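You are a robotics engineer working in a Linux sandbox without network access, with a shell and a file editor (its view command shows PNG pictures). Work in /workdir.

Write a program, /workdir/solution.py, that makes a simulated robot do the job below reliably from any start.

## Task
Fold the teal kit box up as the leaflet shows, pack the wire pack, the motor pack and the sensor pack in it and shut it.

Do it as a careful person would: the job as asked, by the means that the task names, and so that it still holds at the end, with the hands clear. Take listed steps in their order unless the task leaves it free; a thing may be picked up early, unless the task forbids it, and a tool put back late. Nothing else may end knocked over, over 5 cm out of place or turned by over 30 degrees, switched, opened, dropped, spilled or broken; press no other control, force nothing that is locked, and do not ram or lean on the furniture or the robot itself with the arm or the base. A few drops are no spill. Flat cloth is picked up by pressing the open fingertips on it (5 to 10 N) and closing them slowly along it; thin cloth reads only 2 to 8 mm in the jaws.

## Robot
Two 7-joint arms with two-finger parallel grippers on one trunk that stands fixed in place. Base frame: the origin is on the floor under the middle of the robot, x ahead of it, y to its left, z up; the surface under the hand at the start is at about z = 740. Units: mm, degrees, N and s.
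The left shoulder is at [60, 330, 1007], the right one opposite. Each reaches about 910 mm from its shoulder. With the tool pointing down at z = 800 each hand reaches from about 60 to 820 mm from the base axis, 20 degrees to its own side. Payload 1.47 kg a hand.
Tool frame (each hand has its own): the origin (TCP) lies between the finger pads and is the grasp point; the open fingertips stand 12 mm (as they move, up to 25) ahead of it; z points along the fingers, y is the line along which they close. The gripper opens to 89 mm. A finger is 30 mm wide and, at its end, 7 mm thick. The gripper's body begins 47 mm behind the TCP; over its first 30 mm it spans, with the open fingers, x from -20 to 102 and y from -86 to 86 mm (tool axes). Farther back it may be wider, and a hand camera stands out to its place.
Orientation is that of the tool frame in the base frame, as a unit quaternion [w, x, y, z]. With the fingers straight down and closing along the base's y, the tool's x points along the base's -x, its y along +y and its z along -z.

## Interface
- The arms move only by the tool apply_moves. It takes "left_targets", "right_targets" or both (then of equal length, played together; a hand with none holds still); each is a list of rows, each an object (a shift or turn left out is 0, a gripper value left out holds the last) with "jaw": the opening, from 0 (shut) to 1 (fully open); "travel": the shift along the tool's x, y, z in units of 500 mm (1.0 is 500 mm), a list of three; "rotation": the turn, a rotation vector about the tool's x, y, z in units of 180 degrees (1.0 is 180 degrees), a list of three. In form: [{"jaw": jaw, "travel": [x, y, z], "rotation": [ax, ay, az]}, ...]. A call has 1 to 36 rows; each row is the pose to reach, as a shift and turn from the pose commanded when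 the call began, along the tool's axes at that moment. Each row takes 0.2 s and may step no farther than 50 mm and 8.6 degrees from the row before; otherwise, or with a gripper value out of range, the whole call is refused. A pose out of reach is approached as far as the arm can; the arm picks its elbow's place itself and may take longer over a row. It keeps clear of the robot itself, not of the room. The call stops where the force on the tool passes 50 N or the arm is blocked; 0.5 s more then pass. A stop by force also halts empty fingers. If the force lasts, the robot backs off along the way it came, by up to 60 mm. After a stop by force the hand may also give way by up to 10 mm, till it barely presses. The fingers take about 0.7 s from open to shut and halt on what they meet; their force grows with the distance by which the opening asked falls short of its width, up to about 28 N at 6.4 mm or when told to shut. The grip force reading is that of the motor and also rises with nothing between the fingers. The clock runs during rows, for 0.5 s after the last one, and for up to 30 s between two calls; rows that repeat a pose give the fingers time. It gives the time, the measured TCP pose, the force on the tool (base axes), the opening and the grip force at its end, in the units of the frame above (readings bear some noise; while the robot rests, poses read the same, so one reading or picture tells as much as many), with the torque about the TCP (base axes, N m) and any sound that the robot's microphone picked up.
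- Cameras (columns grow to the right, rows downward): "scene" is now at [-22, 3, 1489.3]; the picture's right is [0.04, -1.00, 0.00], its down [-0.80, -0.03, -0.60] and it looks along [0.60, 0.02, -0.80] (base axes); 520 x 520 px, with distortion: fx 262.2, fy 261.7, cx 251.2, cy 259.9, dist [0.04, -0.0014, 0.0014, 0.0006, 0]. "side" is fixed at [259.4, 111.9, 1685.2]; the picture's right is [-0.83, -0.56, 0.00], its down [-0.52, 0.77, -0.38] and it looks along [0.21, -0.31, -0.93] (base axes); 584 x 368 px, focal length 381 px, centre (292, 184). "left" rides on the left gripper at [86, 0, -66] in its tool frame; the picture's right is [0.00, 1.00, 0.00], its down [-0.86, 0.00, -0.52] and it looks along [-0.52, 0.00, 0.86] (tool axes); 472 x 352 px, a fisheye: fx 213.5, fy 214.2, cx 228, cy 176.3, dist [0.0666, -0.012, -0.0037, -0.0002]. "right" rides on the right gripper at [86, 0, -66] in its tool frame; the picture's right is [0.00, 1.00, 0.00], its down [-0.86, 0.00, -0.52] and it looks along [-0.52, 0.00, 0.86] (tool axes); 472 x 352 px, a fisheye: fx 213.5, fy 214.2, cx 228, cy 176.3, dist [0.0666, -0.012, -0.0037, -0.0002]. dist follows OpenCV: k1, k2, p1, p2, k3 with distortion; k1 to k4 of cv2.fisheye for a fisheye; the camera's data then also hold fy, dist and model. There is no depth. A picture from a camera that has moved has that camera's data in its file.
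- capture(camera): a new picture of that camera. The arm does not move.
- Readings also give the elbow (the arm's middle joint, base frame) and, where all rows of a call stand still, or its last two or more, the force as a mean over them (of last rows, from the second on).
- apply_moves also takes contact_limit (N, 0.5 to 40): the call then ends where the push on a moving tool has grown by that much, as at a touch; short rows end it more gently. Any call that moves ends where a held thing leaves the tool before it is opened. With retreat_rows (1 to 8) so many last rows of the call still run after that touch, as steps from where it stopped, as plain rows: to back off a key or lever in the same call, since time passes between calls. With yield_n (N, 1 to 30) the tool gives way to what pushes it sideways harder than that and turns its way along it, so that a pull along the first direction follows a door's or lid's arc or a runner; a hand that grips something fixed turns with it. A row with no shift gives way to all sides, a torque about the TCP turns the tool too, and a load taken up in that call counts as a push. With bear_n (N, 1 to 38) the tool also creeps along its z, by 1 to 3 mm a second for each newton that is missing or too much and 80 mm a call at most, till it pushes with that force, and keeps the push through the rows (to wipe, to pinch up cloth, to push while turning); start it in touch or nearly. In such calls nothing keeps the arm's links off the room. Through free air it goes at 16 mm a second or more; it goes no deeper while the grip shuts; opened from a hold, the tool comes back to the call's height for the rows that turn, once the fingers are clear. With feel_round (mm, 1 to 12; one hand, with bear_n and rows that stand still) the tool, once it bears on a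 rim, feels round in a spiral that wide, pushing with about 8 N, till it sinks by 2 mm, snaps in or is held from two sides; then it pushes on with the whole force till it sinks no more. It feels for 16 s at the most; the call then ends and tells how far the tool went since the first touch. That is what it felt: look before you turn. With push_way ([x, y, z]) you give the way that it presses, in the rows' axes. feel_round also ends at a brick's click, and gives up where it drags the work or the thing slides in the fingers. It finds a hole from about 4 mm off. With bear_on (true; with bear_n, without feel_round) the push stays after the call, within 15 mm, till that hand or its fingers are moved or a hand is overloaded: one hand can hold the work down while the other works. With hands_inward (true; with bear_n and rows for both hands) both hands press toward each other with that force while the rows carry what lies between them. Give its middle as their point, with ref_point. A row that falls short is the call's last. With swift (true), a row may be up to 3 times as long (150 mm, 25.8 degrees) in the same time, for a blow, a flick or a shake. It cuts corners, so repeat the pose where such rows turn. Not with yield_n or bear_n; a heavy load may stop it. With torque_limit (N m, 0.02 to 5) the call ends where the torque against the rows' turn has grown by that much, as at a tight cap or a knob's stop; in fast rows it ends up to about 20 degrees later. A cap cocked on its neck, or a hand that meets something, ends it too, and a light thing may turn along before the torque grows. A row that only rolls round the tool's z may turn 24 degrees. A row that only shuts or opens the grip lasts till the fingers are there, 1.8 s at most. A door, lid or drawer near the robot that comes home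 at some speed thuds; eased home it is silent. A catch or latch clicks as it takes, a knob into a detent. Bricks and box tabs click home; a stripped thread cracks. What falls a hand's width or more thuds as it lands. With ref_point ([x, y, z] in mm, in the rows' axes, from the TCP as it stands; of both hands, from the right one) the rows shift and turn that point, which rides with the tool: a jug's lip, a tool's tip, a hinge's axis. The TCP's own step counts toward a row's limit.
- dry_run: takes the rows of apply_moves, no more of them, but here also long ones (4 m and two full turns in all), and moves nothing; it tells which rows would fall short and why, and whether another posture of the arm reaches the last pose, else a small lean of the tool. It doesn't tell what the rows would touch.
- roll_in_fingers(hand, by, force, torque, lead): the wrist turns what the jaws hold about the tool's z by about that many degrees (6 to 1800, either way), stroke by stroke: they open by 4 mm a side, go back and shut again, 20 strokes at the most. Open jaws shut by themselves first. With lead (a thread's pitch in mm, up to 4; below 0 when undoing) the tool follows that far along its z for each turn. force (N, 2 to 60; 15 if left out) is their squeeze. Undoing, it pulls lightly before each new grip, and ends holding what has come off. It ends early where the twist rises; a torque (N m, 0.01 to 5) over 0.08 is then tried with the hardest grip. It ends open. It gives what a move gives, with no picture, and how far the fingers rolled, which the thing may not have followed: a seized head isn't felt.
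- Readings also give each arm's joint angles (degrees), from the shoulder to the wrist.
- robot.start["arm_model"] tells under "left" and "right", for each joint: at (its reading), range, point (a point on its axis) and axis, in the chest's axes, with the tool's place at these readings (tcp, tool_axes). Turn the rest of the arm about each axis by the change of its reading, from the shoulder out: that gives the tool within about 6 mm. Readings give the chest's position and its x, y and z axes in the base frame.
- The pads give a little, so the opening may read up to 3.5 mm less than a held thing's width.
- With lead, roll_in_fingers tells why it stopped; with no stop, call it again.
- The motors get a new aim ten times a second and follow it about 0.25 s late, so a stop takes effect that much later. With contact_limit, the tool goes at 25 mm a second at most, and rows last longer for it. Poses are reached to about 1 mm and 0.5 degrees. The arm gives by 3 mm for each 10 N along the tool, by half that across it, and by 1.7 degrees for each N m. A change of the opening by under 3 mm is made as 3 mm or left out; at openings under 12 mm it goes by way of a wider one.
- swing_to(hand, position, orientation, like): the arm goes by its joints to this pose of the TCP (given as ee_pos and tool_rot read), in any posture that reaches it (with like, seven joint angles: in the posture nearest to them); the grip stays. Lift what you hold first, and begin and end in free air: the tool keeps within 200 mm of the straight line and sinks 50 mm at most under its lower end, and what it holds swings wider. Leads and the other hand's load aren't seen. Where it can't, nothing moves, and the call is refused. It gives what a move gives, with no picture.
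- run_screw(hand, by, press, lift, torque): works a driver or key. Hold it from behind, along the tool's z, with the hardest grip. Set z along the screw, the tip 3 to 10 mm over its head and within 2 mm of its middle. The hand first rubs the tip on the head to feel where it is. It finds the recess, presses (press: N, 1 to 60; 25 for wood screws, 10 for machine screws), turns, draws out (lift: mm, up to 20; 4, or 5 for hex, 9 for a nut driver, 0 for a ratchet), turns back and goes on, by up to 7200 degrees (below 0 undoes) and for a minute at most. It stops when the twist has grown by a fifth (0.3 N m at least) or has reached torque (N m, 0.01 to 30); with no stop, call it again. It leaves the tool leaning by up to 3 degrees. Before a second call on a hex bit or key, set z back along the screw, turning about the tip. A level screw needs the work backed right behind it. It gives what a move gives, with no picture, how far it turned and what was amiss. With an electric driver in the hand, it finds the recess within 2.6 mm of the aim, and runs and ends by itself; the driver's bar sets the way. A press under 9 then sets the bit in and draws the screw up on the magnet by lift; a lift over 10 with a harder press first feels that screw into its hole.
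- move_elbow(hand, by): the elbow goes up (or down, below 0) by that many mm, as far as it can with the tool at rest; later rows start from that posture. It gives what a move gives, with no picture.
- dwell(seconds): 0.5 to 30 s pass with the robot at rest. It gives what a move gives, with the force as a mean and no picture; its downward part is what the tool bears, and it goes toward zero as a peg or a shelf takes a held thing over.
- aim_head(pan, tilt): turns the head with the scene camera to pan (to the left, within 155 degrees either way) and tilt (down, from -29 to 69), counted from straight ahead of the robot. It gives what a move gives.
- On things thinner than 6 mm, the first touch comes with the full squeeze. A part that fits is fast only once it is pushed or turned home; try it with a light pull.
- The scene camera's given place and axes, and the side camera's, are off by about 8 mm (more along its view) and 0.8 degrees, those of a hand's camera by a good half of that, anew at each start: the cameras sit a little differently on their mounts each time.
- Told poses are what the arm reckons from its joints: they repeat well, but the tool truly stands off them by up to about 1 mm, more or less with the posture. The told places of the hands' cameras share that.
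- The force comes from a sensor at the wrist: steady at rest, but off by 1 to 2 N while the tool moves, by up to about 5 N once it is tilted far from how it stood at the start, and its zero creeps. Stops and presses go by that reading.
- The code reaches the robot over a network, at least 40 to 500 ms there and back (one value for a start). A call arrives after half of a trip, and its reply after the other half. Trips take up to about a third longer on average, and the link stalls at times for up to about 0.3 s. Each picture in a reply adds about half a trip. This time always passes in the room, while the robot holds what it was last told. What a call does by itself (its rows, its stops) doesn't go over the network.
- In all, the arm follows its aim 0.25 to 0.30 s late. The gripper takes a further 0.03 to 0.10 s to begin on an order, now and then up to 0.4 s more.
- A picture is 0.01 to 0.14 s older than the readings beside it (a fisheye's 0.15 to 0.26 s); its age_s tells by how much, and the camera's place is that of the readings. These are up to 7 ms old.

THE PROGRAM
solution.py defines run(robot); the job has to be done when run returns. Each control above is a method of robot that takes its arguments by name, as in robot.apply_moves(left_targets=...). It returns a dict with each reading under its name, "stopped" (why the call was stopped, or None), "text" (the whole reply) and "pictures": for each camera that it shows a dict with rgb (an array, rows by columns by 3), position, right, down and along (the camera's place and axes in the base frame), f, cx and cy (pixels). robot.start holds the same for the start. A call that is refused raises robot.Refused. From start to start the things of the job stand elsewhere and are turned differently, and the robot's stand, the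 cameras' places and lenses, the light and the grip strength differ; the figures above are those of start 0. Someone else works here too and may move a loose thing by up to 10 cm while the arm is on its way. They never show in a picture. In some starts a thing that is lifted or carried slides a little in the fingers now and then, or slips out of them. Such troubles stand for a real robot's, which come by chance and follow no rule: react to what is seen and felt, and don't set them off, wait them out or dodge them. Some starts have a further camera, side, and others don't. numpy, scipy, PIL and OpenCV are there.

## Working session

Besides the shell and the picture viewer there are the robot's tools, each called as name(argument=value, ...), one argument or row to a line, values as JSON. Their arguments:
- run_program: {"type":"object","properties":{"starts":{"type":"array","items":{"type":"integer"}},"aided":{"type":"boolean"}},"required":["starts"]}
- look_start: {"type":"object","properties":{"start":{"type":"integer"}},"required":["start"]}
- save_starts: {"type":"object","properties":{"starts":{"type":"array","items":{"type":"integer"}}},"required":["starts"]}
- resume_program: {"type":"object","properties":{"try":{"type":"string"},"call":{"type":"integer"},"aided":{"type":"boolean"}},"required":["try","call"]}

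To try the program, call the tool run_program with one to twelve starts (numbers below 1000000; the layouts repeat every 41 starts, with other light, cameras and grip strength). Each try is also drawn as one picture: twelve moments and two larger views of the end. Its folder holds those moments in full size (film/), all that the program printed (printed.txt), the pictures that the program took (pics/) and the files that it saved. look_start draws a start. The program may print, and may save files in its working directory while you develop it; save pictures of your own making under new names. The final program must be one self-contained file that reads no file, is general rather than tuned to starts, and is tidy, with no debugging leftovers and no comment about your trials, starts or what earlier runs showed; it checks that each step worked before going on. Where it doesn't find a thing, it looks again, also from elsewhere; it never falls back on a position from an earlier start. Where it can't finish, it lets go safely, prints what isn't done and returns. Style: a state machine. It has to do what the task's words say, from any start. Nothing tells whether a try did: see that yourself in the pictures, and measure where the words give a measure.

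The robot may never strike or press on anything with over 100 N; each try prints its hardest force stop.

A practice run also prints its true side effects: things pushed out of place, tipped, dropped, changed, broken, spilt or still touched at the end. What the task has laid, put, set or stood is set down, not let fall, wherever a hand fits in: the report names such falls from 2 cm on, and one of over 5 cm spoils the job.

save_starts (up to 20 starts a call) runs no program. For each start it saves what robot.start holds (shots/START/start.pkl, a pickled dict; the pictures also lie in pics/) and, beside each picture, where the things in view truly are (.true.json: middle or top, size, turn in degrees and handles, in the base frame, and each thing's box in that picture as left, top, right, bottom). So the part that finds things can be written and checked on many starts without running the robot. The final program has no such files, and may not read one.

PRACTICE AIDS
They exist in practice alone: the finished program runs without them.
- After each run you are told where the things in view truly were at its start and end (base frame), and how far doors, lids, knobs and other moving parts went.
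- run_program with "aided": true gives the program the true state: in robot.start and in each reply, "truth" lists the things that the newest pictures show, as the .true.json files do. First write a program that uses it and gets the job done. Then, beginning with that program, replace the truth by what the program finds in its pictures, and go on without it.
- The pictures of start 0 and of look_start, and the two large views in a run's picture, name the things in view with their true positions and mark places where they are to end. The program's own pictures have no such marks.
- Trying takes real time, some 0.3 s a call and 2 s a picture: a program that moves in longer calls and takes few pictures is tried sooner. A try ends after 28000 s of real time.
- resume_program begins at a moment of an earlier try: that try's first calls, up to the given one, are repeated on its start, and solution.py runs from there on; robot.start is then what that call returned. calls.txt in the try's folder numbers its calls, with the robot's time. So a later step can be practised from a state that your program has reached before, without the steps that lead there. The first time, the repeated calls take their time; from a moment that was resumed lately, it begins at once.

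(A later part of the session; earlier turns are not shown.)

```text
truly, at the start (base frame, mm): teal kit box middle [331.0, -97.0, 741.0], turned -163.0 degrees; wire pack middle [266.0, 158.0, 749.0], turned 21.0 degrees; teal kit box inside top [331.0, -99.0, 743.0], turned -163.0 degrees; motor pack middle [573.0, 42.0, 751.0], turned 166.0 degrees; sensor pack middle [413.0, 171.0, 749.0], turned 136.0 degrees; teal kit box left back ear middle [466.0, -157.0, 741.0], turned to 0.0 degrees (shut 90.0, open 0.0); teal kit box left side middle [438.0, -65.0, 741.0], turned to -0.0 degrees (shut 90.0, open 0.0); teal kit box back wall middle [359.0, -190.0, 741.0], turned to -0.0 degrees (shut 90.0, open 0.0); teal kit box left lid wing middle [484.0, -252.0, 741.0], turned to 0.0 degrees (shut 90.0, open 0.0); box leaflet middle [639.0, -251.0, 873.0], turned -89.0 degrees; teal kit box lid middle [386.0, -278.0, 741.0], turned to -0.0 degrees (shut 90.0, open 0.0); teal kit box left front ear middle [410.0, 28.0, 741.0], turned to -0.0 degrees (shut 90.0, open 0.0); teal kit box front wall middle [303.0, -4.0, 741.0], turned to -0.0 degrees (shut 90.0, open 0.0); teal kit box right back ear middle [252.0, -223.0, 741.0], turned to 0.0 degrees (shut 90.0, open 0.0); teal kit box lid flap middle [412.0, -362.0, 741.0], turned to 0.0 degrees (shut 90.0, open 0.0); teal kit box right side middle [224.0, -130.0, 741.0], turned to -0.0 degrees (shut 90.0, open 0.0)
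truly, at the end (base frame, mm): teal kit box middle [402.0, -69.0, 741.0], turned -179.0 degrees; wire pack middle [354.0, -69.0, 752.0], turned -90.0 degrees; teal kit box inside top [402.0, -70.0, 743.0], turned -179.0 degrees; motor pack middle [399.0, -68.0, 754.0], turned 91.0 degrees; sensor pack middle [450.0, -67.0, 752.0], turned 90.0 degrees; teal kit box wall top middle [401.0, 0.0, 793.0], turned to 84.5 degrees (shut 90.0, open 0.0); teal kit box inner wall middle [401.0, -4.0, 768.0], turned to 94.7 degrees (shut 90.0, open 0.0); teal kit box front wall middle [401.0, 3.0, 767.0], turned to 89.5 degrees (shut 90.0, open 0.0); teal kit box lid flap middle [401.0, -8.0, 766.0], turned to 85.1 degrees (shut 90.0, open 0.0); teal kit box lid middle [402.0, -76.0, 790.0], turned to 94.6 degrees (shut 90.0, open 0.0); teal kit box left front ear middle [458.0, 1.0, 767.0], turned to 89.6 degrees (shut 90.0, open 0.0); teal kit box right front ear middle [343.0, -1.0, 767.0], turned to 89.6 degrees (shut 90.0, open 0.0); teal kit box right lid wing middle [320.0, -74.0, 770.0], turned to 89.6 degrees (shut 90.0, open 0.0); teal kit box left side middle [488.0, -67.0, 767.0], turned to 89.7 degrees (shut 90.0, open 0.0); teal kit box right side middle [315.0, -70.0, 767.0], turned to 89.7 degrees (shut 90.0, open 0.0); teal kit box back wall middle [403.0, -141.0, 767.0], turned to 87.7 degrees (shut 90.0, open 0.0)
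truly, parts that move: teal kit box left back ear turns from 90 (shut) to 0 (open) degrees: 0 at the start, -38.8 to 144.3 on the way, 89.5 at the end; teal kit box left side turns from 90 (shut) to 0 (open) degrees: -0 at the start, -0 to 149.3 on the way, 89.7 at the end; teal kit box back wall turns from 90 (shut) to 0 (open) degrees: -0 at the start, -3.5 to 90.5 on the way, 87.7 at the end; teal kit box left lid wing turns from 90 (shut) to 0 (open) degrees: 0 at the start, 0 to 152.7 on the way, 90 at the end; teal kit box lid turns from 90 (shut) to 0 (open) degrees: -0 at the start, -0.2 to 94.6 on the way, 94.6 at the end; teal kit box left front ear turns from 90 (shut) to 0 (open) degrees: -0 at the start, -38.9 to 151.3 on the way, 89.6 at the end; teal kit box front wall turns from 90 (shut) to 0 (open) degrees: -0 at the start, -0.1 to 90.5 on the way, 89.5 at the end; teal kit box right back ear turns from 90 (shut) to 0 (open) degrees: 0 at the start, -33.1 to 145.2 on the way, 89.5 at the end
The box is folded, packed and shut.

start 128: the program ran to its end; ended at 1101 s after 530 calls; force stops 0; side effects: none; picture: runs/056_start128/film.png
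truly, at the start (base frame, mm): teal kit box middle [353.0, -122.0, 741.0], turned 174.0 degrees; wire pack middle [293.0, 202.0, 749.0], turned 108.0 degrees; teal kit box inside top [353.0, -124.0, 743.0], turned 174.0 degrees; motor pack middle [378.0, 193.0, 751.0], turned -3.0 degrees; sensor pack middle [572.0, 168.0, 749.0], turned 153.0 degrees; teal kit box left side middle [464.0, -133.0, 741.0], turned to -0.0 degrees (shut 90.0, open 0.0); box leaflet middle [638.0, -206.0, 873.0], turned -89.0 degrees; teal kit box left back ear middle [455.0, -229.0, 741.0], turned to 0.0 degrees (shut 90.0, open 0.0); teal kit box back wall middle [343.0, -219.0, 741.0], turned to -0.0 degrees (shut 90.0, open 0.0); teal kit box left front ear middle [474.0, -36.0, 741.0], turned to -0.0 degrees (shut 90.0, open 0.0); teal kit box left lid wing middle [434.0, -323.0, 741.0], turned to 0.0 degrees (shut 90.0, open 0.0); teal kit box front wall middle [363.0, -25.0, 741.0], turned to -0.0 degrees (shut 90.0, open 0.0); teal kit box lid middle [334.0, -310.0, 741.0], turned to -0.0 degrees (shut 90.0, open 0.0); teal kit box wall top middle [366.0, 4.0, 741.0], turned to -0.0 degrees (shut 90.0, open 0.0); ceiling light key middle [739.0, 100.0, 1100.0], slid to -0.0 (shut 0.0, open 2.0); teal kit box right side middle [241.0, -110.0, 741.0], turned to -0.0 degrees (shut 90.0, open 0.0)
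truly, at the end (base frame, mm): teal kit box middle [401.0, -90.0, 741.0], turned 179.0 degrees; wire pack middle [355.0, -92.0, 752.0], turned 89.0 degrees; teal kit box inside top [401.0, -92.0, 743.0], turned 179.0 degrees; motor pack middle [399.0, -89.0, 754.0], turned 89.0 degrees; sensor pack middle [451.0, -91.0, 752.0], turned 89.0 degrees; teal kit box wall top middle [402.0, -21.0, 792.0], turned to 93.6 degrees (shut 90.0, open 0.0); teal kit box front wall middle [402.0, -18.0, 767.0], turned to 89.5 degrees (shut 90.0, open 0.0); teal kit box inner wall middle [402.0, -25.0, 767.0], turned to 85.6 degrees (shut 90.0, open 0.0); teal kit box lid middle [401.0, -97.0, 789.0], turned to 95.0 degrees (shut 90.0, open 0.0); teal kit box lid flap middle [402.0, -30.0, 765.0], turned to 84.7 degrees (shut 90.0, open 0.0); teal kit box left front ear middle [460.0, -22.0, 767.0], turned to 89.6 degrees (shut 90.0, open 0.0); teal kit box right front ear middle [345.0, -21.0, 767.0], turned to 89.6 degrees (shut 90.0, open 0.0); teal kit box left lid wing middle [484.0, -96.0, 770.0], turned to 88.0 degrees (shut 90.0, open 0.0); teal kit box right lid wing middle [319.0, -93.0, 770.0], turned to 89.0 degrees (shut 90.0, open 0.0); teal kit box left side middle [488.0, -91.0, 767.0], turned to 89.7 degrees (shut 90.0, open 0.0); teal kit box right side middle [315.0, -89.0, 767.0], turned to 89.7 degrees (shut 90.0, open 0.0)
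truly, parts that move: teal kit box left side turns from 90 (shut) to 0 (open) degrees: -0 at the start, -0 to 147.8 on the way, 89.7 at the end; teal kit box left back ear turns from 90 (shut) to 0 (open) degrees: 0 at the start, -32.3 to 146.2 on the way, 89.5 at the end; teal kit box back wall turns from 90 (shut) to 0 (open) degrees: -0 at the start, -0.3 to 90.5 on the way, 87.7 at the end; teal kit box left front ear turns from 90 (shut) to 0 (open) degrees: -0 at the start, -32.3 to 144.7 on the way, 89.6 at the end; teal kit box left lid wing turns from 90 (shut) to 0 (open) degrees: 0 at the start, 0 to 149.8 on the way, 88 at the end; teal kit box front wall turns from 90 (shut) to 0 (open) degrees: -0 at the start, -0.1 to 90.7 on the way, 89.5 at the end; teal kit box lid turns from 90 (shut) to 0 (open) degrees: -0 at the start, -0.1 to 95 on the way, 95 at the end; teal kit box wall top turns from 90 (shut) to 0 (open) degrees: -0 at the start, -0 to 142.2 on the way, 93.6 at the end
The box is folded, packed and shut.

start 151: the program ran to its end; ended at 1251 s after 594 calls; force stops 0; side effects: none; picture: runs/056_start151/film.png
truly, at the start (base frame, mm): teal kit box middle [416.0, -70.0, 741.0], turned 161.0 degrees; wire pack middle [620.0, 204.0, 749.0], turned -147.0 degrees; teal kit box inside top [415.0, -72.0, 743.0], turned 161.0 degrees; motor pack middle [394.0, 189.0, 751.0], turned -105.0 degrees; sensor pack middle [523.0, 220.0, 749.0], turned 54.0 degrees; teal kit box left side middle [521.0, -107.0, 741.0], turned to -0.0 degrees (shut 90.0, open 0.0); teal kit box back wall middle [383.0, -162.0, 741.0], turned to -0.0 degrees (shut 90.0, open 0.0); teal kit box left back ear middle [489.0, -199.0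, 741.0], turned to 0.0 degrees (shut 90.0, open 0.0); teal kit box front wall middle [448.0, 21.0, 741.0], turned to -0.0 degrees (shut 90.0, open 0.0); teal kit box left front ear middle [553.0, -15.0, 741.0], turned to -0.0 degrees (shut 90.0, open 0.0); box leaflet middle [688.0, -81.0, 873.0], turned -93.0 degrees; teal kit box wall top middle [457.0, 49.0, 741.0], turned to -0.0 degrees (shut 90.0, open 0.0); teal kit box right side middle [310.0, -33.0, 741.0], turned to -0.0 degrees (shut 90.0, open 0.0); teal kit box lid middle [353.0, -249.0, 741.0], turned to -0.0 degrees (shut 90.0, open 0.0); teal kit box right back ear middle [278.0, -125.0, 741.0], turned to 0.0 degrees (shut 90.0, open 0.0); teal kit box left lid wing middle [448.0, -285.0, 741.0], turned to 0.0 degrees (shut 90.0, open 0.0)
truly, at the end (base frame, mm): teal kit box middle [426.0, -17.0, 741.0], turned -180.0 degrees; wire pack middle [380.0, -14.0, 752.0], turned 90.0 degrees; teal kit box inside top [426.0, -18.0, 743.0], turned -180.0 degrees; motor pack middle [425.0, -18.0, 754.0], turned -89.0 degrees; sensor pack middle [475.0, -17.0, 752.0], turned 90.0 degrees; teal kit box wall top middle [426.0, 52.0, 792.0], turned to 91.1 degrees (shut 90.0, open 0.0); teal kit box front wall middle [426.0, 55.0, 767.0], turned to 89.4 degrees (shut 90.0, open 0.0); teal kit box inner wall middle [426.0, 48.0, 767.0], turned to 88.2 degrees (shut 90.0, open 0.0); teal kit box lid flap middle [426.0, 44.0, 766.0], turned to 85.1 degrees (shut 90.0, open 0.0); teal kit box lid middle [426.0, -24.0, 790.0], turned to 94.5 degrees (shut 90.0, open 0.0); teal kit box left front ear middle [484.0, 52.0, 767.0], turned to 89.6 degrees (shut 90.0, open 0.0); teal kit box right front ear middle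 [369.0, 52.0, 767.0], turned to 89.6 degrees (shut 90.0, open 0.0); teal kit box left lid wing middle [509.0, -21.0, 771.0], turned to 89.4 degrees (shut 90.0, open 0.0); teal kit box right lid wing middle [344.0, -21.0, 771.0], turned to 89.8 degrees (shut 90.0, open 0.0); teal kit box left side middle [513.0, -16.0, 767.0], turned to 89.6 degrees (shut 90.0, open 0.0); teal kit box right side middle [340.0, -17.0, 767.0], turned to 89.6 degrees (shut 90.0, open 0.0)
truly, parts that move: teal kit box left side turns from 90 (shut) to 0 (open) degrees: -0 at the start, -0 to 150.6 on the way, 89.6 at the end; teal kit box back wall turns from 90 (shut) to 0 (open) degrees: -0 at the start, -4.4 to 90.5 on the way, 87.7 at the end; teal kit box left back ear turns from 90 (shut) to 0 (open) degrees: 0 at the start, -43.7 to 145.3 on the way, 89.5 at the end; teal kit box front wall turns from 90 (shut) to 0 (open) degrees: -0 at the start, -0.1 to 90.5 on the way, 89.4 at the end; teal kit box left front ear turns from 90 (shut) to 0 (open) degrees: -0 at the start, -43.8 to 150.9 on the way, 89.6 at the end; teal kit box wall top turns from 90 (shut) to 0 (open) degrees: -0 at the start, -0 to 143.1 on the way, 91.1 at the end; teal kit box right side turns from 90 (shut) to 0 (open) degrees: -0 at the start, -0 to 150.7 on the way, 89.6 at the end; teal kit box lid turns from 90 (shut) to 0 (open) degrees: -0 at the start, -0.1 to 94.5 on the way, 94.5 at the end
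Setback in pack: there is no room to grip the wire pack
Setback in pack: stopped in row 6 (left hand): the held thing left the tool; the commanded pose is now the measured one
Setback in pack: stopped in row 9 (left hand): the held thing left the tool; the commanded pose is now the measured one
The box is folded, packed and shut.

start 159: the program ran to its end; ended at 1200 s after 557 calls; force stops 0; side effects: none; picture: runs/056_start159/film.png
truly, at the start (base frame, mm): teal kit box middle [394.0, -201.0, 741.0], turned 165.0 degrees; wire pack middle [313.0, 67.0, 749.0], turned 87.0 degrees; teal kit box inside top [393.0, -203.0, 743.0], turned 165.0 degrees; motor pack middle [444.0, 60.0, 751.0], turned -28.0 degrees; sensor pack middle [547.0, 79.0, 749.0], turned -131.0 degrees; teal kit box left side middle [502.0, -231.0, 741.0], turned to -0.0 degrees (shut 90.0, open 0.0); teal kit box left back ear middle [476.0, -324.0, 741.0], turned to 0.0 degrees (shut 90.0, open 0.0); teal kit box back wall middle [368.0, -295.0, 741.0], turned to -0.0 degrees (shut 90.0, open 0.0); teal kit box left front ear middle [528.0, -137.0, 741.0], turned to -0.0 degrees (shut 90.0, open 0.0); teal kit box front wall middle [419.0, -108.0, 741.0], turned to -0.0 degrees (shut 90.0, open 0.0); teal kit box left lid wing middle [440.0, -414.0, 741.0], turned to 0.0 degrees (shut 90.0, open 0.0); teal kit box lid middle [343.0, -384.0, 741.0], turned to -0.0 degrees (shut 90.0, open 0.0); teal kit box right side middle [286.0, -172.0, 741.0], turned to -0.0 degrees (shut 90.0, open 0.0); teal kit box wall top middle [427.0, -80.0, 741.0], turned to -0.0 degrees (shut 90.0, open 0.0); teal kit box right back ear middle [260.0, -265.0, 741.0], turned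 to 0.0 degrees (shut 90.0, open 0.0); box leaflet middle [679.0, -388.0, 873.0], turned -92.0 degrees
truly, at the end (base frame, mm): teal kit box middle [428.0, 3.0, 741.0], turned -180.0 degrees; wire pack middle [382.0, 3.0, 752.0], turned 91.0 degrees; teal kit box inside top [428.0, 1.0, 743.0], turned -180.0 degrees; motor pack middle [430.0, 4.0, 754.0], turned 90.0 degrees; sensor pack middle [479.0, 4.0, 752.0], turned 91.0 degrees; teal kit box wall top middle [428.0, 72.0, 792.0], turned to 92.3 degrees (shut 90.0, open 0.0); teal kit box front wall middle [428.0, 75.0, 767.0], turned to 89.4 degrees (shut 90.0, open 0.0); teal kit box inner wall middle [428.0, 68.0, 767.0], turned to 86.9 degrees (shut 90.0, open 0.0); teal kit box lid flap middle [428.0, 63.0, 766.0], turned to 85.0 degrees (shut 90.0, open 0.0); teal kit box lid middle [428.0, -4.0, 790.0], turned to 94.7 degrees (shut 90.0, open 0.0); teal kit box right front ear middle [370.0, 71.0, 767.0], turned to 89.6 degrees (shut 90.0, open 0.0); teal kit box left front ear middle [485.0, 72.0, 767.0], turned to 89.6 degrees (shut 90.0, open 0.0); teal kit box right lid wing middle [346.0, -2.0, 770.0], turned to 89.6 degrees (shut 90.0, open 0.0); teal kit box left lid wing middle [510.0, -1.0, 770.0], turned to 90.2 degrees (shut 90.0, open 0.0); teal kit box right side middle [341.0, 3.0, 767.0], turned to 89.7 degrees (shut 90.0, open 0.0); teal kit box left side middle [515.0, 4.0, 767.0], turned to 89.7 degrees (shut 90.0, open 0.0)
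truly, parts that move: teal kit box left side turns from 90 (shut) to 0 (open) degrees: -0 at the start, -0 to 155.1 on the way, 89.7 at the end; teal kit box left back ear turns from 90 (shut) to 0 (open) degrees: 0 at the start, -59.8 to 146.1 on the way, 89.5 at the end; teal kit box back wall turns from 90 (shut) to 0 (open) degrees: -0 at the start, -3.3 to 90.5 on the way, 87.7 at the end; teal kit box left front ear turns from 90 (shut) to 0 (open) degrees: -0 at the start, -59.9 to 145.7 on the way, 89.6 at the end; teal kit box front wall turns from 90 (shut) to 0 (open) degrees: -0 at the start, -0.1 to 90.5 on the way, 89.4 at the end; teal kit box left lid wing turns from 90 (shut) to 0 (open) degrees: 0 at the start, 0 to 152.7 on the way, 90.2 at the end; teal kit box lid turns from 90 (shut) to 0 (open) degrees: -0 at the start, -0.2 to 94.7 on the way, 94.7 at the end; teal kit box right side turns from 90 (shut) to 0 (open) degrees: -0 at the start, -0 to 148.5 on the way, 89.7 at the end
Setback in fold_sides: the grip on the wire pack failed
The box is folded, packed and shut.
```

```bash
cd /workdir && ls && wc -l src/*.py && cat build.py && ./L2 056 146 154 127
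```

```text
L
L2
T
__pycache__
build.py
clear.py
dev
pics
runs
shots
solution.py
src
start0
summ.py
v
   132 src/a_base.py
   131 src/b_model.py
   278 src/c_sight.py
   143 src/d_room.py
   312 src/e_arms.py
   724 src/f_job.py
    12 src/t1.py
    23 src/t10.py
    15 src/t11.py
    19 src/t12.py
    10 src/t13.py
    19 src/t14.py
     5 src/t15.py
     9 src/t2.py
    16 src/t3.py
    16 src/t4.py
    10 src/t5.py
    26 src/t6.py
    10 src/t7.py
     7 src/t8.py
    18 src/t9.py
    48 src/t_sight.py
   122 src/z_debug.py
  2105 total
#!/usr/bin/env python3
"""build.py [final] [stop=a,b] [resume=runs/0NN_startS:call] [patch=file]"""
import sys,glob
A=dict(a.split('=',1) if '=' in a else (a,'') for a in sys.argv[1:])
parts=sorted(glob.glob('/workdir/src/[a-h]_*.py'))
s='\n\n\n'.join(open(p).read().strip('\n') for p in parts)+'\n'
if 'final' not in A:
    res=None
    if 'resume' in A:
        d,c=A['resume'].split(':')
        res=[x for x in map(eval,open('/workdir/'+d+'/states.txt')) if x['calls']==int(c)][-1]
        if 'state' in A: res['state']=A['state']
    if 'patch' in A: s+='\n'+open(A['patch']).read()
    s+='\nRESUME=%r\nSTOP=%r\nEXTRA=%r\n'%(res,A.get('stop','').split(','),[])+open('/workdir/src/z_debug.py').read()
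open('/workdir/solution.py','w').write(s); compile(s,'s','exec'); print(len(s.split('\n')),'lines')
== 056_start127:  survey#0 librate#6 z739.7 err(0.4 -0.3 -0.2)  d_sides#34 [NS=89 NBE=-17 NFE=-18]
  !#101 stopped in row 8 (right): force on tool passed its limit at 50 N ; 
  SETBACK #101 stopped in row 8 (right hand): the force on the tool passed its limit at 50 N (the readings are
 recover#101
  !#104 right row 4: arm is stretched; short by 14 mm and 0 degrees)
 [FS=28] d_sides#113
  !#128 stopped in row 9 (right): force on tool passed its limit at 50 N ; 
  SETBACK #128 stopped in row 9 (right hand): the force on the tool passed its limit at 50 N (the readings are
 recover#128
  !#131 right row 4: arm is stretched; short by 13 mm and 0 degrees)
 [FS=31] d_sides#140
  !#155 stopped in row 9 (right): force on tool passed its limit at 50 N ; 
  SETBACK #155 stopped in row 9 (right hand): the force on the tool passed its limit at 50 N (the readings are
 recover#155
  !#158 right row 4: arm is stretched; short by 10 mm and 0 degrees)
  !#160 right row 1: joint 4 at its end (1 is at shoulder); short by 10 mm and 0 degrees)
  look #169 (430 -31 6) err(0.6 -0.7 0.1) ag0.96 FS=26/31.0
 d_sides#169 [FS=93 FBE=-32 FFE=-33] rn_ears#195 [NS=85 FS=86] [NS=84 FS=85] l_front#245 [WT=84] e_sides#272 [NS=89 FS=93] k_front#291 <click, click> [FW=89] pack#339 pick:wL pick:mL pick:sL d_wings#382 slide (426 -5 0) [NWG=80] [NWG=95] [FWG=90] ld_flap#492 [FLAP=66] ise_lid#524 [BW=33 LID=1] hut_lid#544 check#582
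  look #586 (427 -1 1) err(0.4 -0.7 0.5) ag0.77 FLAP=90/84.9
END 1162s cpu 40s FW=89.5 WT=94.9 IW=84.3 BW=87.7 LID=94.8 FLAP=84.9 NS=89.8 NWG=89.7 NBE=89.5 NFE=89.6 FS=89.8 FWG=88 FBE=89.5 FFE=89.6
== 056_start146:  survey#0 librate#6 z739.6 err(0.3 0.4 -0.1)  d_sides#33 [FS=91 FBE=-21 FFE=-21] pick:sR pick:mR slide (456 -147 0) [NS=87 NBE=-14 NFE=-15] rn_ears#148 [NS=86 FS=84] [NS=83 FS=84] l_front#199 [WT=83] e_sides#228 [NS=89 FS=91] k_front#246 <click, click> [FW=89] pack#292 pick:wL pick:mL pick:sL d_wings#337 slide (461 -7 0)
  !#360 left row 6: arm would meet other arm; short by 5 mm and 0 degrees)
  SETBACK #362 a hand can't get to its place
 recover#362 d_wings#374
  SETBACK #389 a hand can't get to its place
 recover#389 d_wings#401
  SETBACK #416 a hand can't get to its place
 recover#416 d_wings#428
  SETBACK #443 a hand can't get to its place
 recover#443 d_wings#455
  SETBACK #470 a hand can't get to its place
 recover#470 d_wings#482
  SETBACK #497 a hand can't get to its place
 recover#497 d_wings#509
  SETBACK #524 a hand can't get to its place
 recover#524 d_wings#536
  SETBACK #551 a hand can't get to its place
 recover#551 d_wings#563
  SETBACK #578 a hand can't get to its place
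 recover#578 d_wings#590
  SETBACK #605 a hand can't get to its place
 recover#605
END 1175s cpu 35s FW=89.5 WT=83.1 IW=96.1 FLAP=0.3 NS=89.7 NWG=0.2 NBE=80.6 NFE=89.6 FS=90.3 FWG=0.4 FBE=80.8 FFE=89.6
== 056_start154:  survey#0 librate#6 z739.8 err(0.1 1.0 0.3)  d_sides#33 slide (451 -240) [FS=90 FBE=-20 FFE=-21] pick:wL(390 43) err(-0.4 0.9 15.5) o36.0 pick:mL slide (459 -145 2) [NS=87 NBE=-13 NFE=-13] rn_ears#165 [NS=84 FS=85] [NS=84 FS=86] l_front#215 [WT=84] e_sides#244 [NS=88 FS=91] k_front#263 <click, click> [FW=87] pack#315 pick:wL pick:mL pick:sL d_wings#363 slide (455 5 2)
  !#386 left row 6: arm would meet other arm; short by 6 mm and 0 degrees)
  SETBACK #388 a hand can't get to its place
 recover#388 d_wings#400
  SETBACK #415 a hand can't get to its place
 recover#415 d_wings#427
  SETBACK #442 a hand can't get to its place
 recover#442 d_wings#454
  SETBACK #469 a hand can't get to its place
 recover#469 d_wings#481 [NWG=90] [FWG=92] ld_flap#558 [FLAP=53] ise_lid#591
  look #611 (453 7 1) err(-0.6 0.4 0.1) ag0.84 BW=21/31.6 LID=19/0.3
 hut_lid#611 check#649
  look #653 (454 9 1) err(-0.9 -0.3 -0.0) ag0.82 LID=90/94.8 FLAP=90/84.9
END 1281s cpu 35s FW=89.4 WT=91.2 IW=88 BW=87.7 LID=94.8 FLAP=84.9 NS=89.7 NWG=88.8 NBE=89.5 NFE=89.6 FS=89.7 FWG=90.3 FBE=89.5 FFE=89.6
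```

```bash
cd /workdir && cat src/e_arms.py
```

```text
# ---------------------------------------------------------------- the arms

class Setback(Exception):
    """A step did not go as it should."""


def need(condition, trouble):
    if not condition:
        raise Setback(trouble)


class Arms:
    """Moves along absolute poses, and keeps track of what the robot was last told."""

    def __init__(self, robot):
        self.robot, self.reply, self.heard = robot, robot.start, ""
        self.told = {hand: self.pose(hand) for hand in HANDS}
        chest, axes = np.array(robot.start["chest position"]), np.array(robot.start["chest axes"])
        self.shoulders = {hand: chest + robot.start["arm_model"][hand]["point"][0] @ axes for hand in HANDS}

    def pose(self, hand):
        w, x, y, z = self.reply[hand + "_tool_rot"]
        return Pose(self.reply[hand + "_ee_pos"], Rotation.from_quat([x, y, z, w]).as_matrix(),
                    self.reply[hand + "_opening"])

    def force(self, hand):
        return np.array(self.reply[hand + "_wrist_force"], float)

    def holding(self, hand):
        return self.pose(hand).opening > self.told[hand].opening + 1.5

    def bulk(self, hand):
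        """Balls that roughly fill the hand and its forearm."""
        q, half = self.pose(hand), self.pose(hand).opening / 2
        balls = (((0, 0, 5), 15 + half), ((0, 0, -25), 22 + half), ((0, 0, -90), 70), ((85, 0, -75), 40),
                 ((0, 0, -170), 55))
        forearm = np.linspace(q.p - q.R[:, 2] * 246, self.reply[hand + "_elbow"], 6)
        return [(q.p + q.R @ centre, radius) for centre, radius in balls] + [(centre, 55) for centre in forearm]

    def give(self, hand, push):
        """How far to aim past a contact for the springy arm to push on it with that force."""
        out = unit((self.told[hand].p - self.shoulders[hand]) * [1, 1, 0])
        return push * [0.56, 0.56, 0.44] + 0.18 * (out * push[2] + UP * (out @ push))

    def strain(self, hand, wrist, camera):
        """By how much an upright hand there, with its camera on that heading, is out of easy reach."""
        x, y = np.moveaxis(wrist[..., :2] - self.shoulders[hand][:2], -1, 0)
        distance, twist = np.hypot(x, y), np.abs(camera - np.degrees(np.arctan2(y, x)))
        return np.maximum(0, np.maximum(280 - distance, 1.5 * (distance - 670))) + 4 * np.maximum(0, twist - 162)

    def into_reach(self, hand, point):
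        """The level shift that brings a point well within the hand's reach."""
        out = (point - self.shoulders[hand]) * [1, 1, 0]
        return unit(out) * (np.clip(norm(out), 330, 630) - norm(out))

    def effort(self, way, origins, yaw):
        """The strain of a way to do a task, with the box at these origins and that heading."""
        places = [(hand, origins + turn(UP, yaw) @ vec(x, y, 0), wrap(2 * yaw) / 2 + camera)
                  for hand, x, y, camera in way]
        return (sum(self.strain(*place) ** 2 for place in places)
                + sum(self.crowding(hand, wrist, places[0][1]) ** 2 for hand, wrist, _ in places if hand != way[0][0]))

    def crowding(self, hand, wrist, intruder):
        """By how much the other hand, which rises as it works, comes too close under this arm."""
        arm, off = ((p - self.shoulders[hand])[..., :2] for p in (wrist, intruder))
        share = np.clip((arm * off).sum(-1) / (arm * arm).sum(-1), 0, 1)
        return 2 * np.maximum(0, 105 - np.linalg.norm(off - arm * share[..., None], axis=-1))

    def resync(self, hand):
        self.told[hand] = self.pose(hand).opened(self.told[hand].opening)

    def take(self, reply):
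        self.reply = reply
        self.heard += " ".join(re.findall(r"heard: (.*)", reply["text"]))

    def rows(self, hand, poses):
        start = self.told[hand]
        return [{"travel": (start.R.T @ (q.p - start.p) / 500).tolist(),
                 "rotation": (start.swivel(q) / np.pi).tolist(),
                 "jaw": float(np.clip(q.opening / OPEN, 0, 1))} for q in poses]

    def path(self, hand, poses, step):
        poses = [self.told[hand], *poses]
        return [q for a, b in zip(poses, poses[1:]) for q in a.towards(b, step)]

    def play(self, tracks, carrying=False, **options):
        """Runs the hands' tracks together; tells whether a touch that was asked for ended them."""
        while n := max(len(track) for track in tracks.values()):
            tracks = {hand: track + track[-1:] * (n - len(track)) for hand, track in tracks.items()}
            count, before = min(n, 24), dict(self.told)
            rows = {hand + "_targets": self.rows(hand, track[:count]) for hand, track in tracks.items()}
            self.take(self.robot.apply_moves(**rows, **options))
            stop = self.reply["stopped"]
            if not stop:
                self.told.update({hand: track[count - 1] for hand, track in tracks.items()})
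                tracks = {hand: track[count:] for hand, track in tracks.items()}
                continue
            row = re.search(r"row (\d+)", stop)
            done = min(int(row[1]), count) - 1 if row else count - 1
            for hand in HANDS:
                last = tracks[hand][done] if hand in tracks else before[hand]
                self.told[hand] = self.pose(hand).opened(last.opening)
            if "as much as was asked" in stop:
                return True
            need("held thing" in stop and not carrying, stop)
            tracks = {hand: self.path(hand, tracks[hand][done:] if hand in tracks else [before[hand]], 45)
                      for hand in HANDS}
        return False

    def move(self, hand, *poses, step=35.0, rest=0, **options):
        track = self.path(hand, poses, step)
        return self.play({hand: track + track[-1:] * rest}, **options)

    def bumps(self, hand, *poses, step=25.0, **options):
        """Moves with care and tells whether something stopped the hand; one touch alone may be a mere jolt."""
        return all(self.move(hand, *way, step=step, contact_limit=4, **options) for way in (poses, poses[-1:]))

    def travel(self, goals, **options):
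        """Takes the hands through free air in step, turning each the way its wrist allows, and sees them arrive."""
        for _ in range(3):
            legs = {}
            for hand, goal in goals.items():
                start, halfway = self.told[hand], self.told[hand].between(goal, 0.5)
                first, last = (wrap(heading(q.R[:, 0]) + 35 * HANDS[hand]) for q in (start, goal))
                if abs(last - first) > 150:
                    halfway.R = turn(UP, (last - first) / 2) @ start.R
                legs[hand] = (start, halfway), (halfway, goal)
            n = max(len(a.towards(b, 42)) for pair in legs.values() for a, b in pair)
            self.play({hand: [q for a, b in pair for q in a.towards(b, 42, n)] + [goals[hand]]
                       for hand, pair in legs.items()}, **options)
            for hand in goals:
                self.resync(hand)
            if all(self.told[hand].near(goal, 4, 2) for hand, goal in goals.items()):
                return
        raise Setback("a hand can't get to its place")

    def swing(self, hand, pose):
        """Goes by the joints to a pose, into the plain posture with the elbow over the arm's plane."""
        first = -HANDS[hand] * heading(pose.p - self.shoulders[hand])
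        last = wrap(first + HANDS[hand] * heading(pose.R[:, 0]))
        x, y, z, w = Rotation.from_matrix(pose.R).as_quat()
        self.take(self.robot.swing_to(hand=hand, position=pose.p.tolist(), orientation=[w, x, y, z],
                                      like=[first, -15, 0, 130, 0, 65, last]))
        self.resync(hand)

    def raise_elbows(self):
        for hand in HANDS:
            self.take(self.robot.move_elbow(hand=hand, by=100))

    def wait(self, seconds):
        self.take(self.robot.dwell(seconds=seconds))

    def press(self, hand, spot, force, sink=5.0):
        """Comes down on the spot and stays there, pushing straight down with that force."""
        need(not self.bumps(hand, spot.shifted(UP * 7)), "something is in the way")
        self.move(hand, spot.shifted(UP * 4), rest=1)
        idle = self.force(hand)
        self.resync(hand)
        beyond = self.give(hand, DOWN * force * 0.75)
        for _ in range(5):
            self.move(hand, spot.shifted(unit(beyond) * min(norm(beyond), 36)), step=4, rest=1)
            felt = self.force(hand) - idle
            if felt[2] > 0.87 * force and norm(felt[:2]) < 4:
                break
            beyond += self.give(hand, 0.9 * (felt - UP * force))
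        need(felt[2] > 0.7 * force and -5 < spot.p[2] - self.pose(hand).p[2] < sink, "the hand found no hold")

    def lift_off(self, hand, height):
        here = self.pose(hand).opened(self.told[hand].opening)
        self.play({hand: self.path(hand, [here.shifted(UP * 3)], 6)
                   + here.shifted(UP * 3).towards(here.shifted(UP * height), 30)})


class Crease:
    """Poses for folding a panel about its crease: r runs outwards from the crease, z up from the table."""

    def __init__(self, frame, at, out, camera, length):
        self.frame, self.at, self.out, self.camera, self.length = frame, vec(*at), out, camera, length

    def pad(self, r, z, opening, tilt):
        """The end of the outer finger's pad at r, z, with the hand leaning outwards."""
        across = self.out * cosd(tilt) - UP * sind(tilt)
        return self.frame.pose(self.at + self.out * r + UP * z - across * opening / 2,
                               leaning(self.out, tilt), self.camera, opening)

    def tip(self, r, z, tilt):
        """The leading corner of the shut fingers at r, z."""
        return self.pad(r + 7 * cosd(tilt), z - 7 * sind(tilt), 0, tilt)

    @staticmethod
    def face(angle, rho):
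        """The point on the panel's outer face that is rho from the crease."""
        return (rho * cosd(angle) + CARD / 2 * sind(angle), CARD / 2 + rho * sind(angle) - CARD / 2 * cosd(angle))

    def behind(self, angle, tilt, depth):
        """The shut fingers against the panel's outer face, reaching that far past its edge."""
        if angle >= 90 - tilt:
            return self.tip(*self.face(angle, self.length - depth), tilt)
        r, z = self.face(angle, self.length)
        depth = min(depth, z - 6)
        return self.tip(r - depth * sind(tilt), z - depth * cosd(tilt), tilt)

    def pry(self, arms, hand, top, push=12, opening=45, tilt=6, wait=0):
        """Lifts the panel off the table by the friction of a pad on its edge; tells whether the pad kept it."""
        out = self.frame.way(self.out)

        def beside(gap, z):
            return self.pad(self.length + gap, z, opening, tilt)

        def at(angle):
            along, normal = out * cosd(angle) + UP * sind(angle), UP * cosd(angle) - out * sind(angle)
            r, h = self.face(angle, self.length - further)
            load = normal * np.interp(angle, [0, 12], [1, 3.3]) - along * push
            return self.pad(r - z * sind(angle), h + z * cosd(angle), opening, tilt).shifted(arms.give(hand, load))

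        z, further = 7 * sind(tilt) - 0.5, 0.0
        arms.move(hand, *[beside(6 + rise * sind(tilt), z + rise) for rise in (70, 12, 4)], rest=1)
        idle = arms.force(hand)
        arms.resync(hand)
        for _ in range(6):
            arms.move(hand, beside(6, z), step=4, rest=1)
            borne = (arms.force(hand) - idle)[2]
            if 0.6 < borne < 3.5:
                z += max(0, borne - 1) / 2.4
                break
            z += (borne - 2) / 3 if borne > 0.6 else -0.8
        else:
            z = 7 * sind(tilt)
        arms.move(hand, beside(-1.5, z), step=3)
        for _ in range(6):
            arms.move(hand, at(0), step=3, rest=1)
            pushed = (arms.force(hand) - idle) @ out
            if pushed > push - 2:
                break
            further += min(3, (push - pushed) * 0.56)
        need(pushed > push / 2, "the finger missed the edge")
        for angles in np.array_split(np.linspace(0, top, 19)[1:], 6):
            further += np.clip(0.4 * (push - 1 - pushed), -1, 1.5)
            arms.move(hand, *map(at, angles))
            pushed = (arms.force(hand) - idle) @ (out * cosd(angles[-1]) + UP * sind(angles[-1]))
        if wait:
            arms.wait(wait)
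        arms.move(hand, *map(at, np.linspace(top, top / 2, 4)[1:]))
        arms.move(hand, beside(14, self.face(top / 2, self.length)[1] + 4), step=12)
        return pushed > 3

    def overbend(self, arms, hand, start, end, wait, tilts=(12, 20), depth=7):
        """Pushes the raised panel over and holds it there, so that it springs back only part of the way."""
        def at(angle):
            return self.behind(angle, np.interp(angle, [26, 110], tilts), np.interp(angle, [100, 135], [12, depth]))

        out = self.frame.way(self.out)
        arms.move(hand, *[at(start).shifted(out * 14 + UP * 28)] * 5, at(start).shifted(out * 12),
                  at(start).shifted(out * 8), rest=2)
        arms.resync(hand)
        arms.move(hand, *map(at, np.linspace(start, end, 12)), step=12, rest=4)
        aim = at(end)
        for _ in range(4):
            miss = at(end).p - arms.pose(hand).p
            if miss @ (UP * cosd(end) - out * sind(end)) < 1.5:
                break
            aim = aim.shifted(miss * 0.8)
            arms.move(hand, aim, step=4, rest=4)
        arms.wait(wait)
        back = 0.57 * end - 18
        arms.move(hand, *map(at, np.linspace(end, back, 7)[1:]), at(back).shifted(UP * 60), step=20)


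class Lid:
    """Poses for shutting the lid, given the angles of the back wall's and the lid's creases."""

    def __init__(self, frame):
        self.frame, self.back = frame, Crease(frame, (0, -71.5, 0), -EY, EX, 53)
        self.on_wall = frame.pose((0, 68.5 - 15 * cosd(58), 54 + 15 * sind(58)), leaning(EY, 58), -EY, 0)

    def on_pack(self, x):
        return self.frame.pose((x, 8, CARD + PACKS["sensor pack"][2] + 7 * sind(30)), leaning(EY, 30), EX, 0)

    @classmethod
    def rise(cls, box):
        """How steeply the lid's end stands over the back wall's crease."""
        _, y, z = cls.point(box.angles["back wall"], box.angles["lid"], 133, 0)
        return heading((-71.5 - y, z))

    @staticmethod
    def point(back, lid, rho, inward):
        """The point that is rho along the lid and that far off its inner side."""
        a = back + lid
        return vec(0, -71.5 - 51.5 * cosd(back) - rho * cosd(a) + inward * sind(a),
                   CARD / 2 + 51.5 * sind(back) + rho * sind(a) + inward * cosd(a))

    def wing(self, back, lid, opening, short=0):
        """The fingers astride the near wing, or that far short of it."""
        fingers = leaning(EY, back + lid - 38)
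        tip = self.point(back, lid, 68, 16) - EX * 82 - fingers * short
        return self.frame.pose(tip, fingers, EY, CARD).opened(opening)

    def push(self, back, lid, tilt, rho=105):
        """The shut fingers against the lid's outer face."""
        off = CARD / 2 + 7 * abs(sind(back + lid + tilt))
        return self.frame.pose(self.point(back, lid, rho, -off), leaning(-EY, tilt), EX, 0)

    def clamp(self, lid, gap=0.5):
        """One finger on the lid and one behind the back wall."""
        p, q = self.point(90, lid, 60, -CARD / 2), vec(0, -73 - gap, 29)
        return self.frame.pose((p + q) / 2, leaning(-EY, heading((p - q)[1:])), EX, norm(p - q))

    def tuck(self, lid, flap, rho, tilt, gap=0):
        """The shut fingers against the flap's outer face; their push makes the back wall give a little."""
        off = CARD / 2 + gap
        p = self.point(86, lid + 4, 133 + rho * cosd(flap) + off * sind(flap), rho * sind(flap) - off * cosd(flap))
        return self.frame.pose(p + (EY * cosd(tilt) - UP * sind(tilt)) * 7, leaning(EY, tilt), EX, 0)
```

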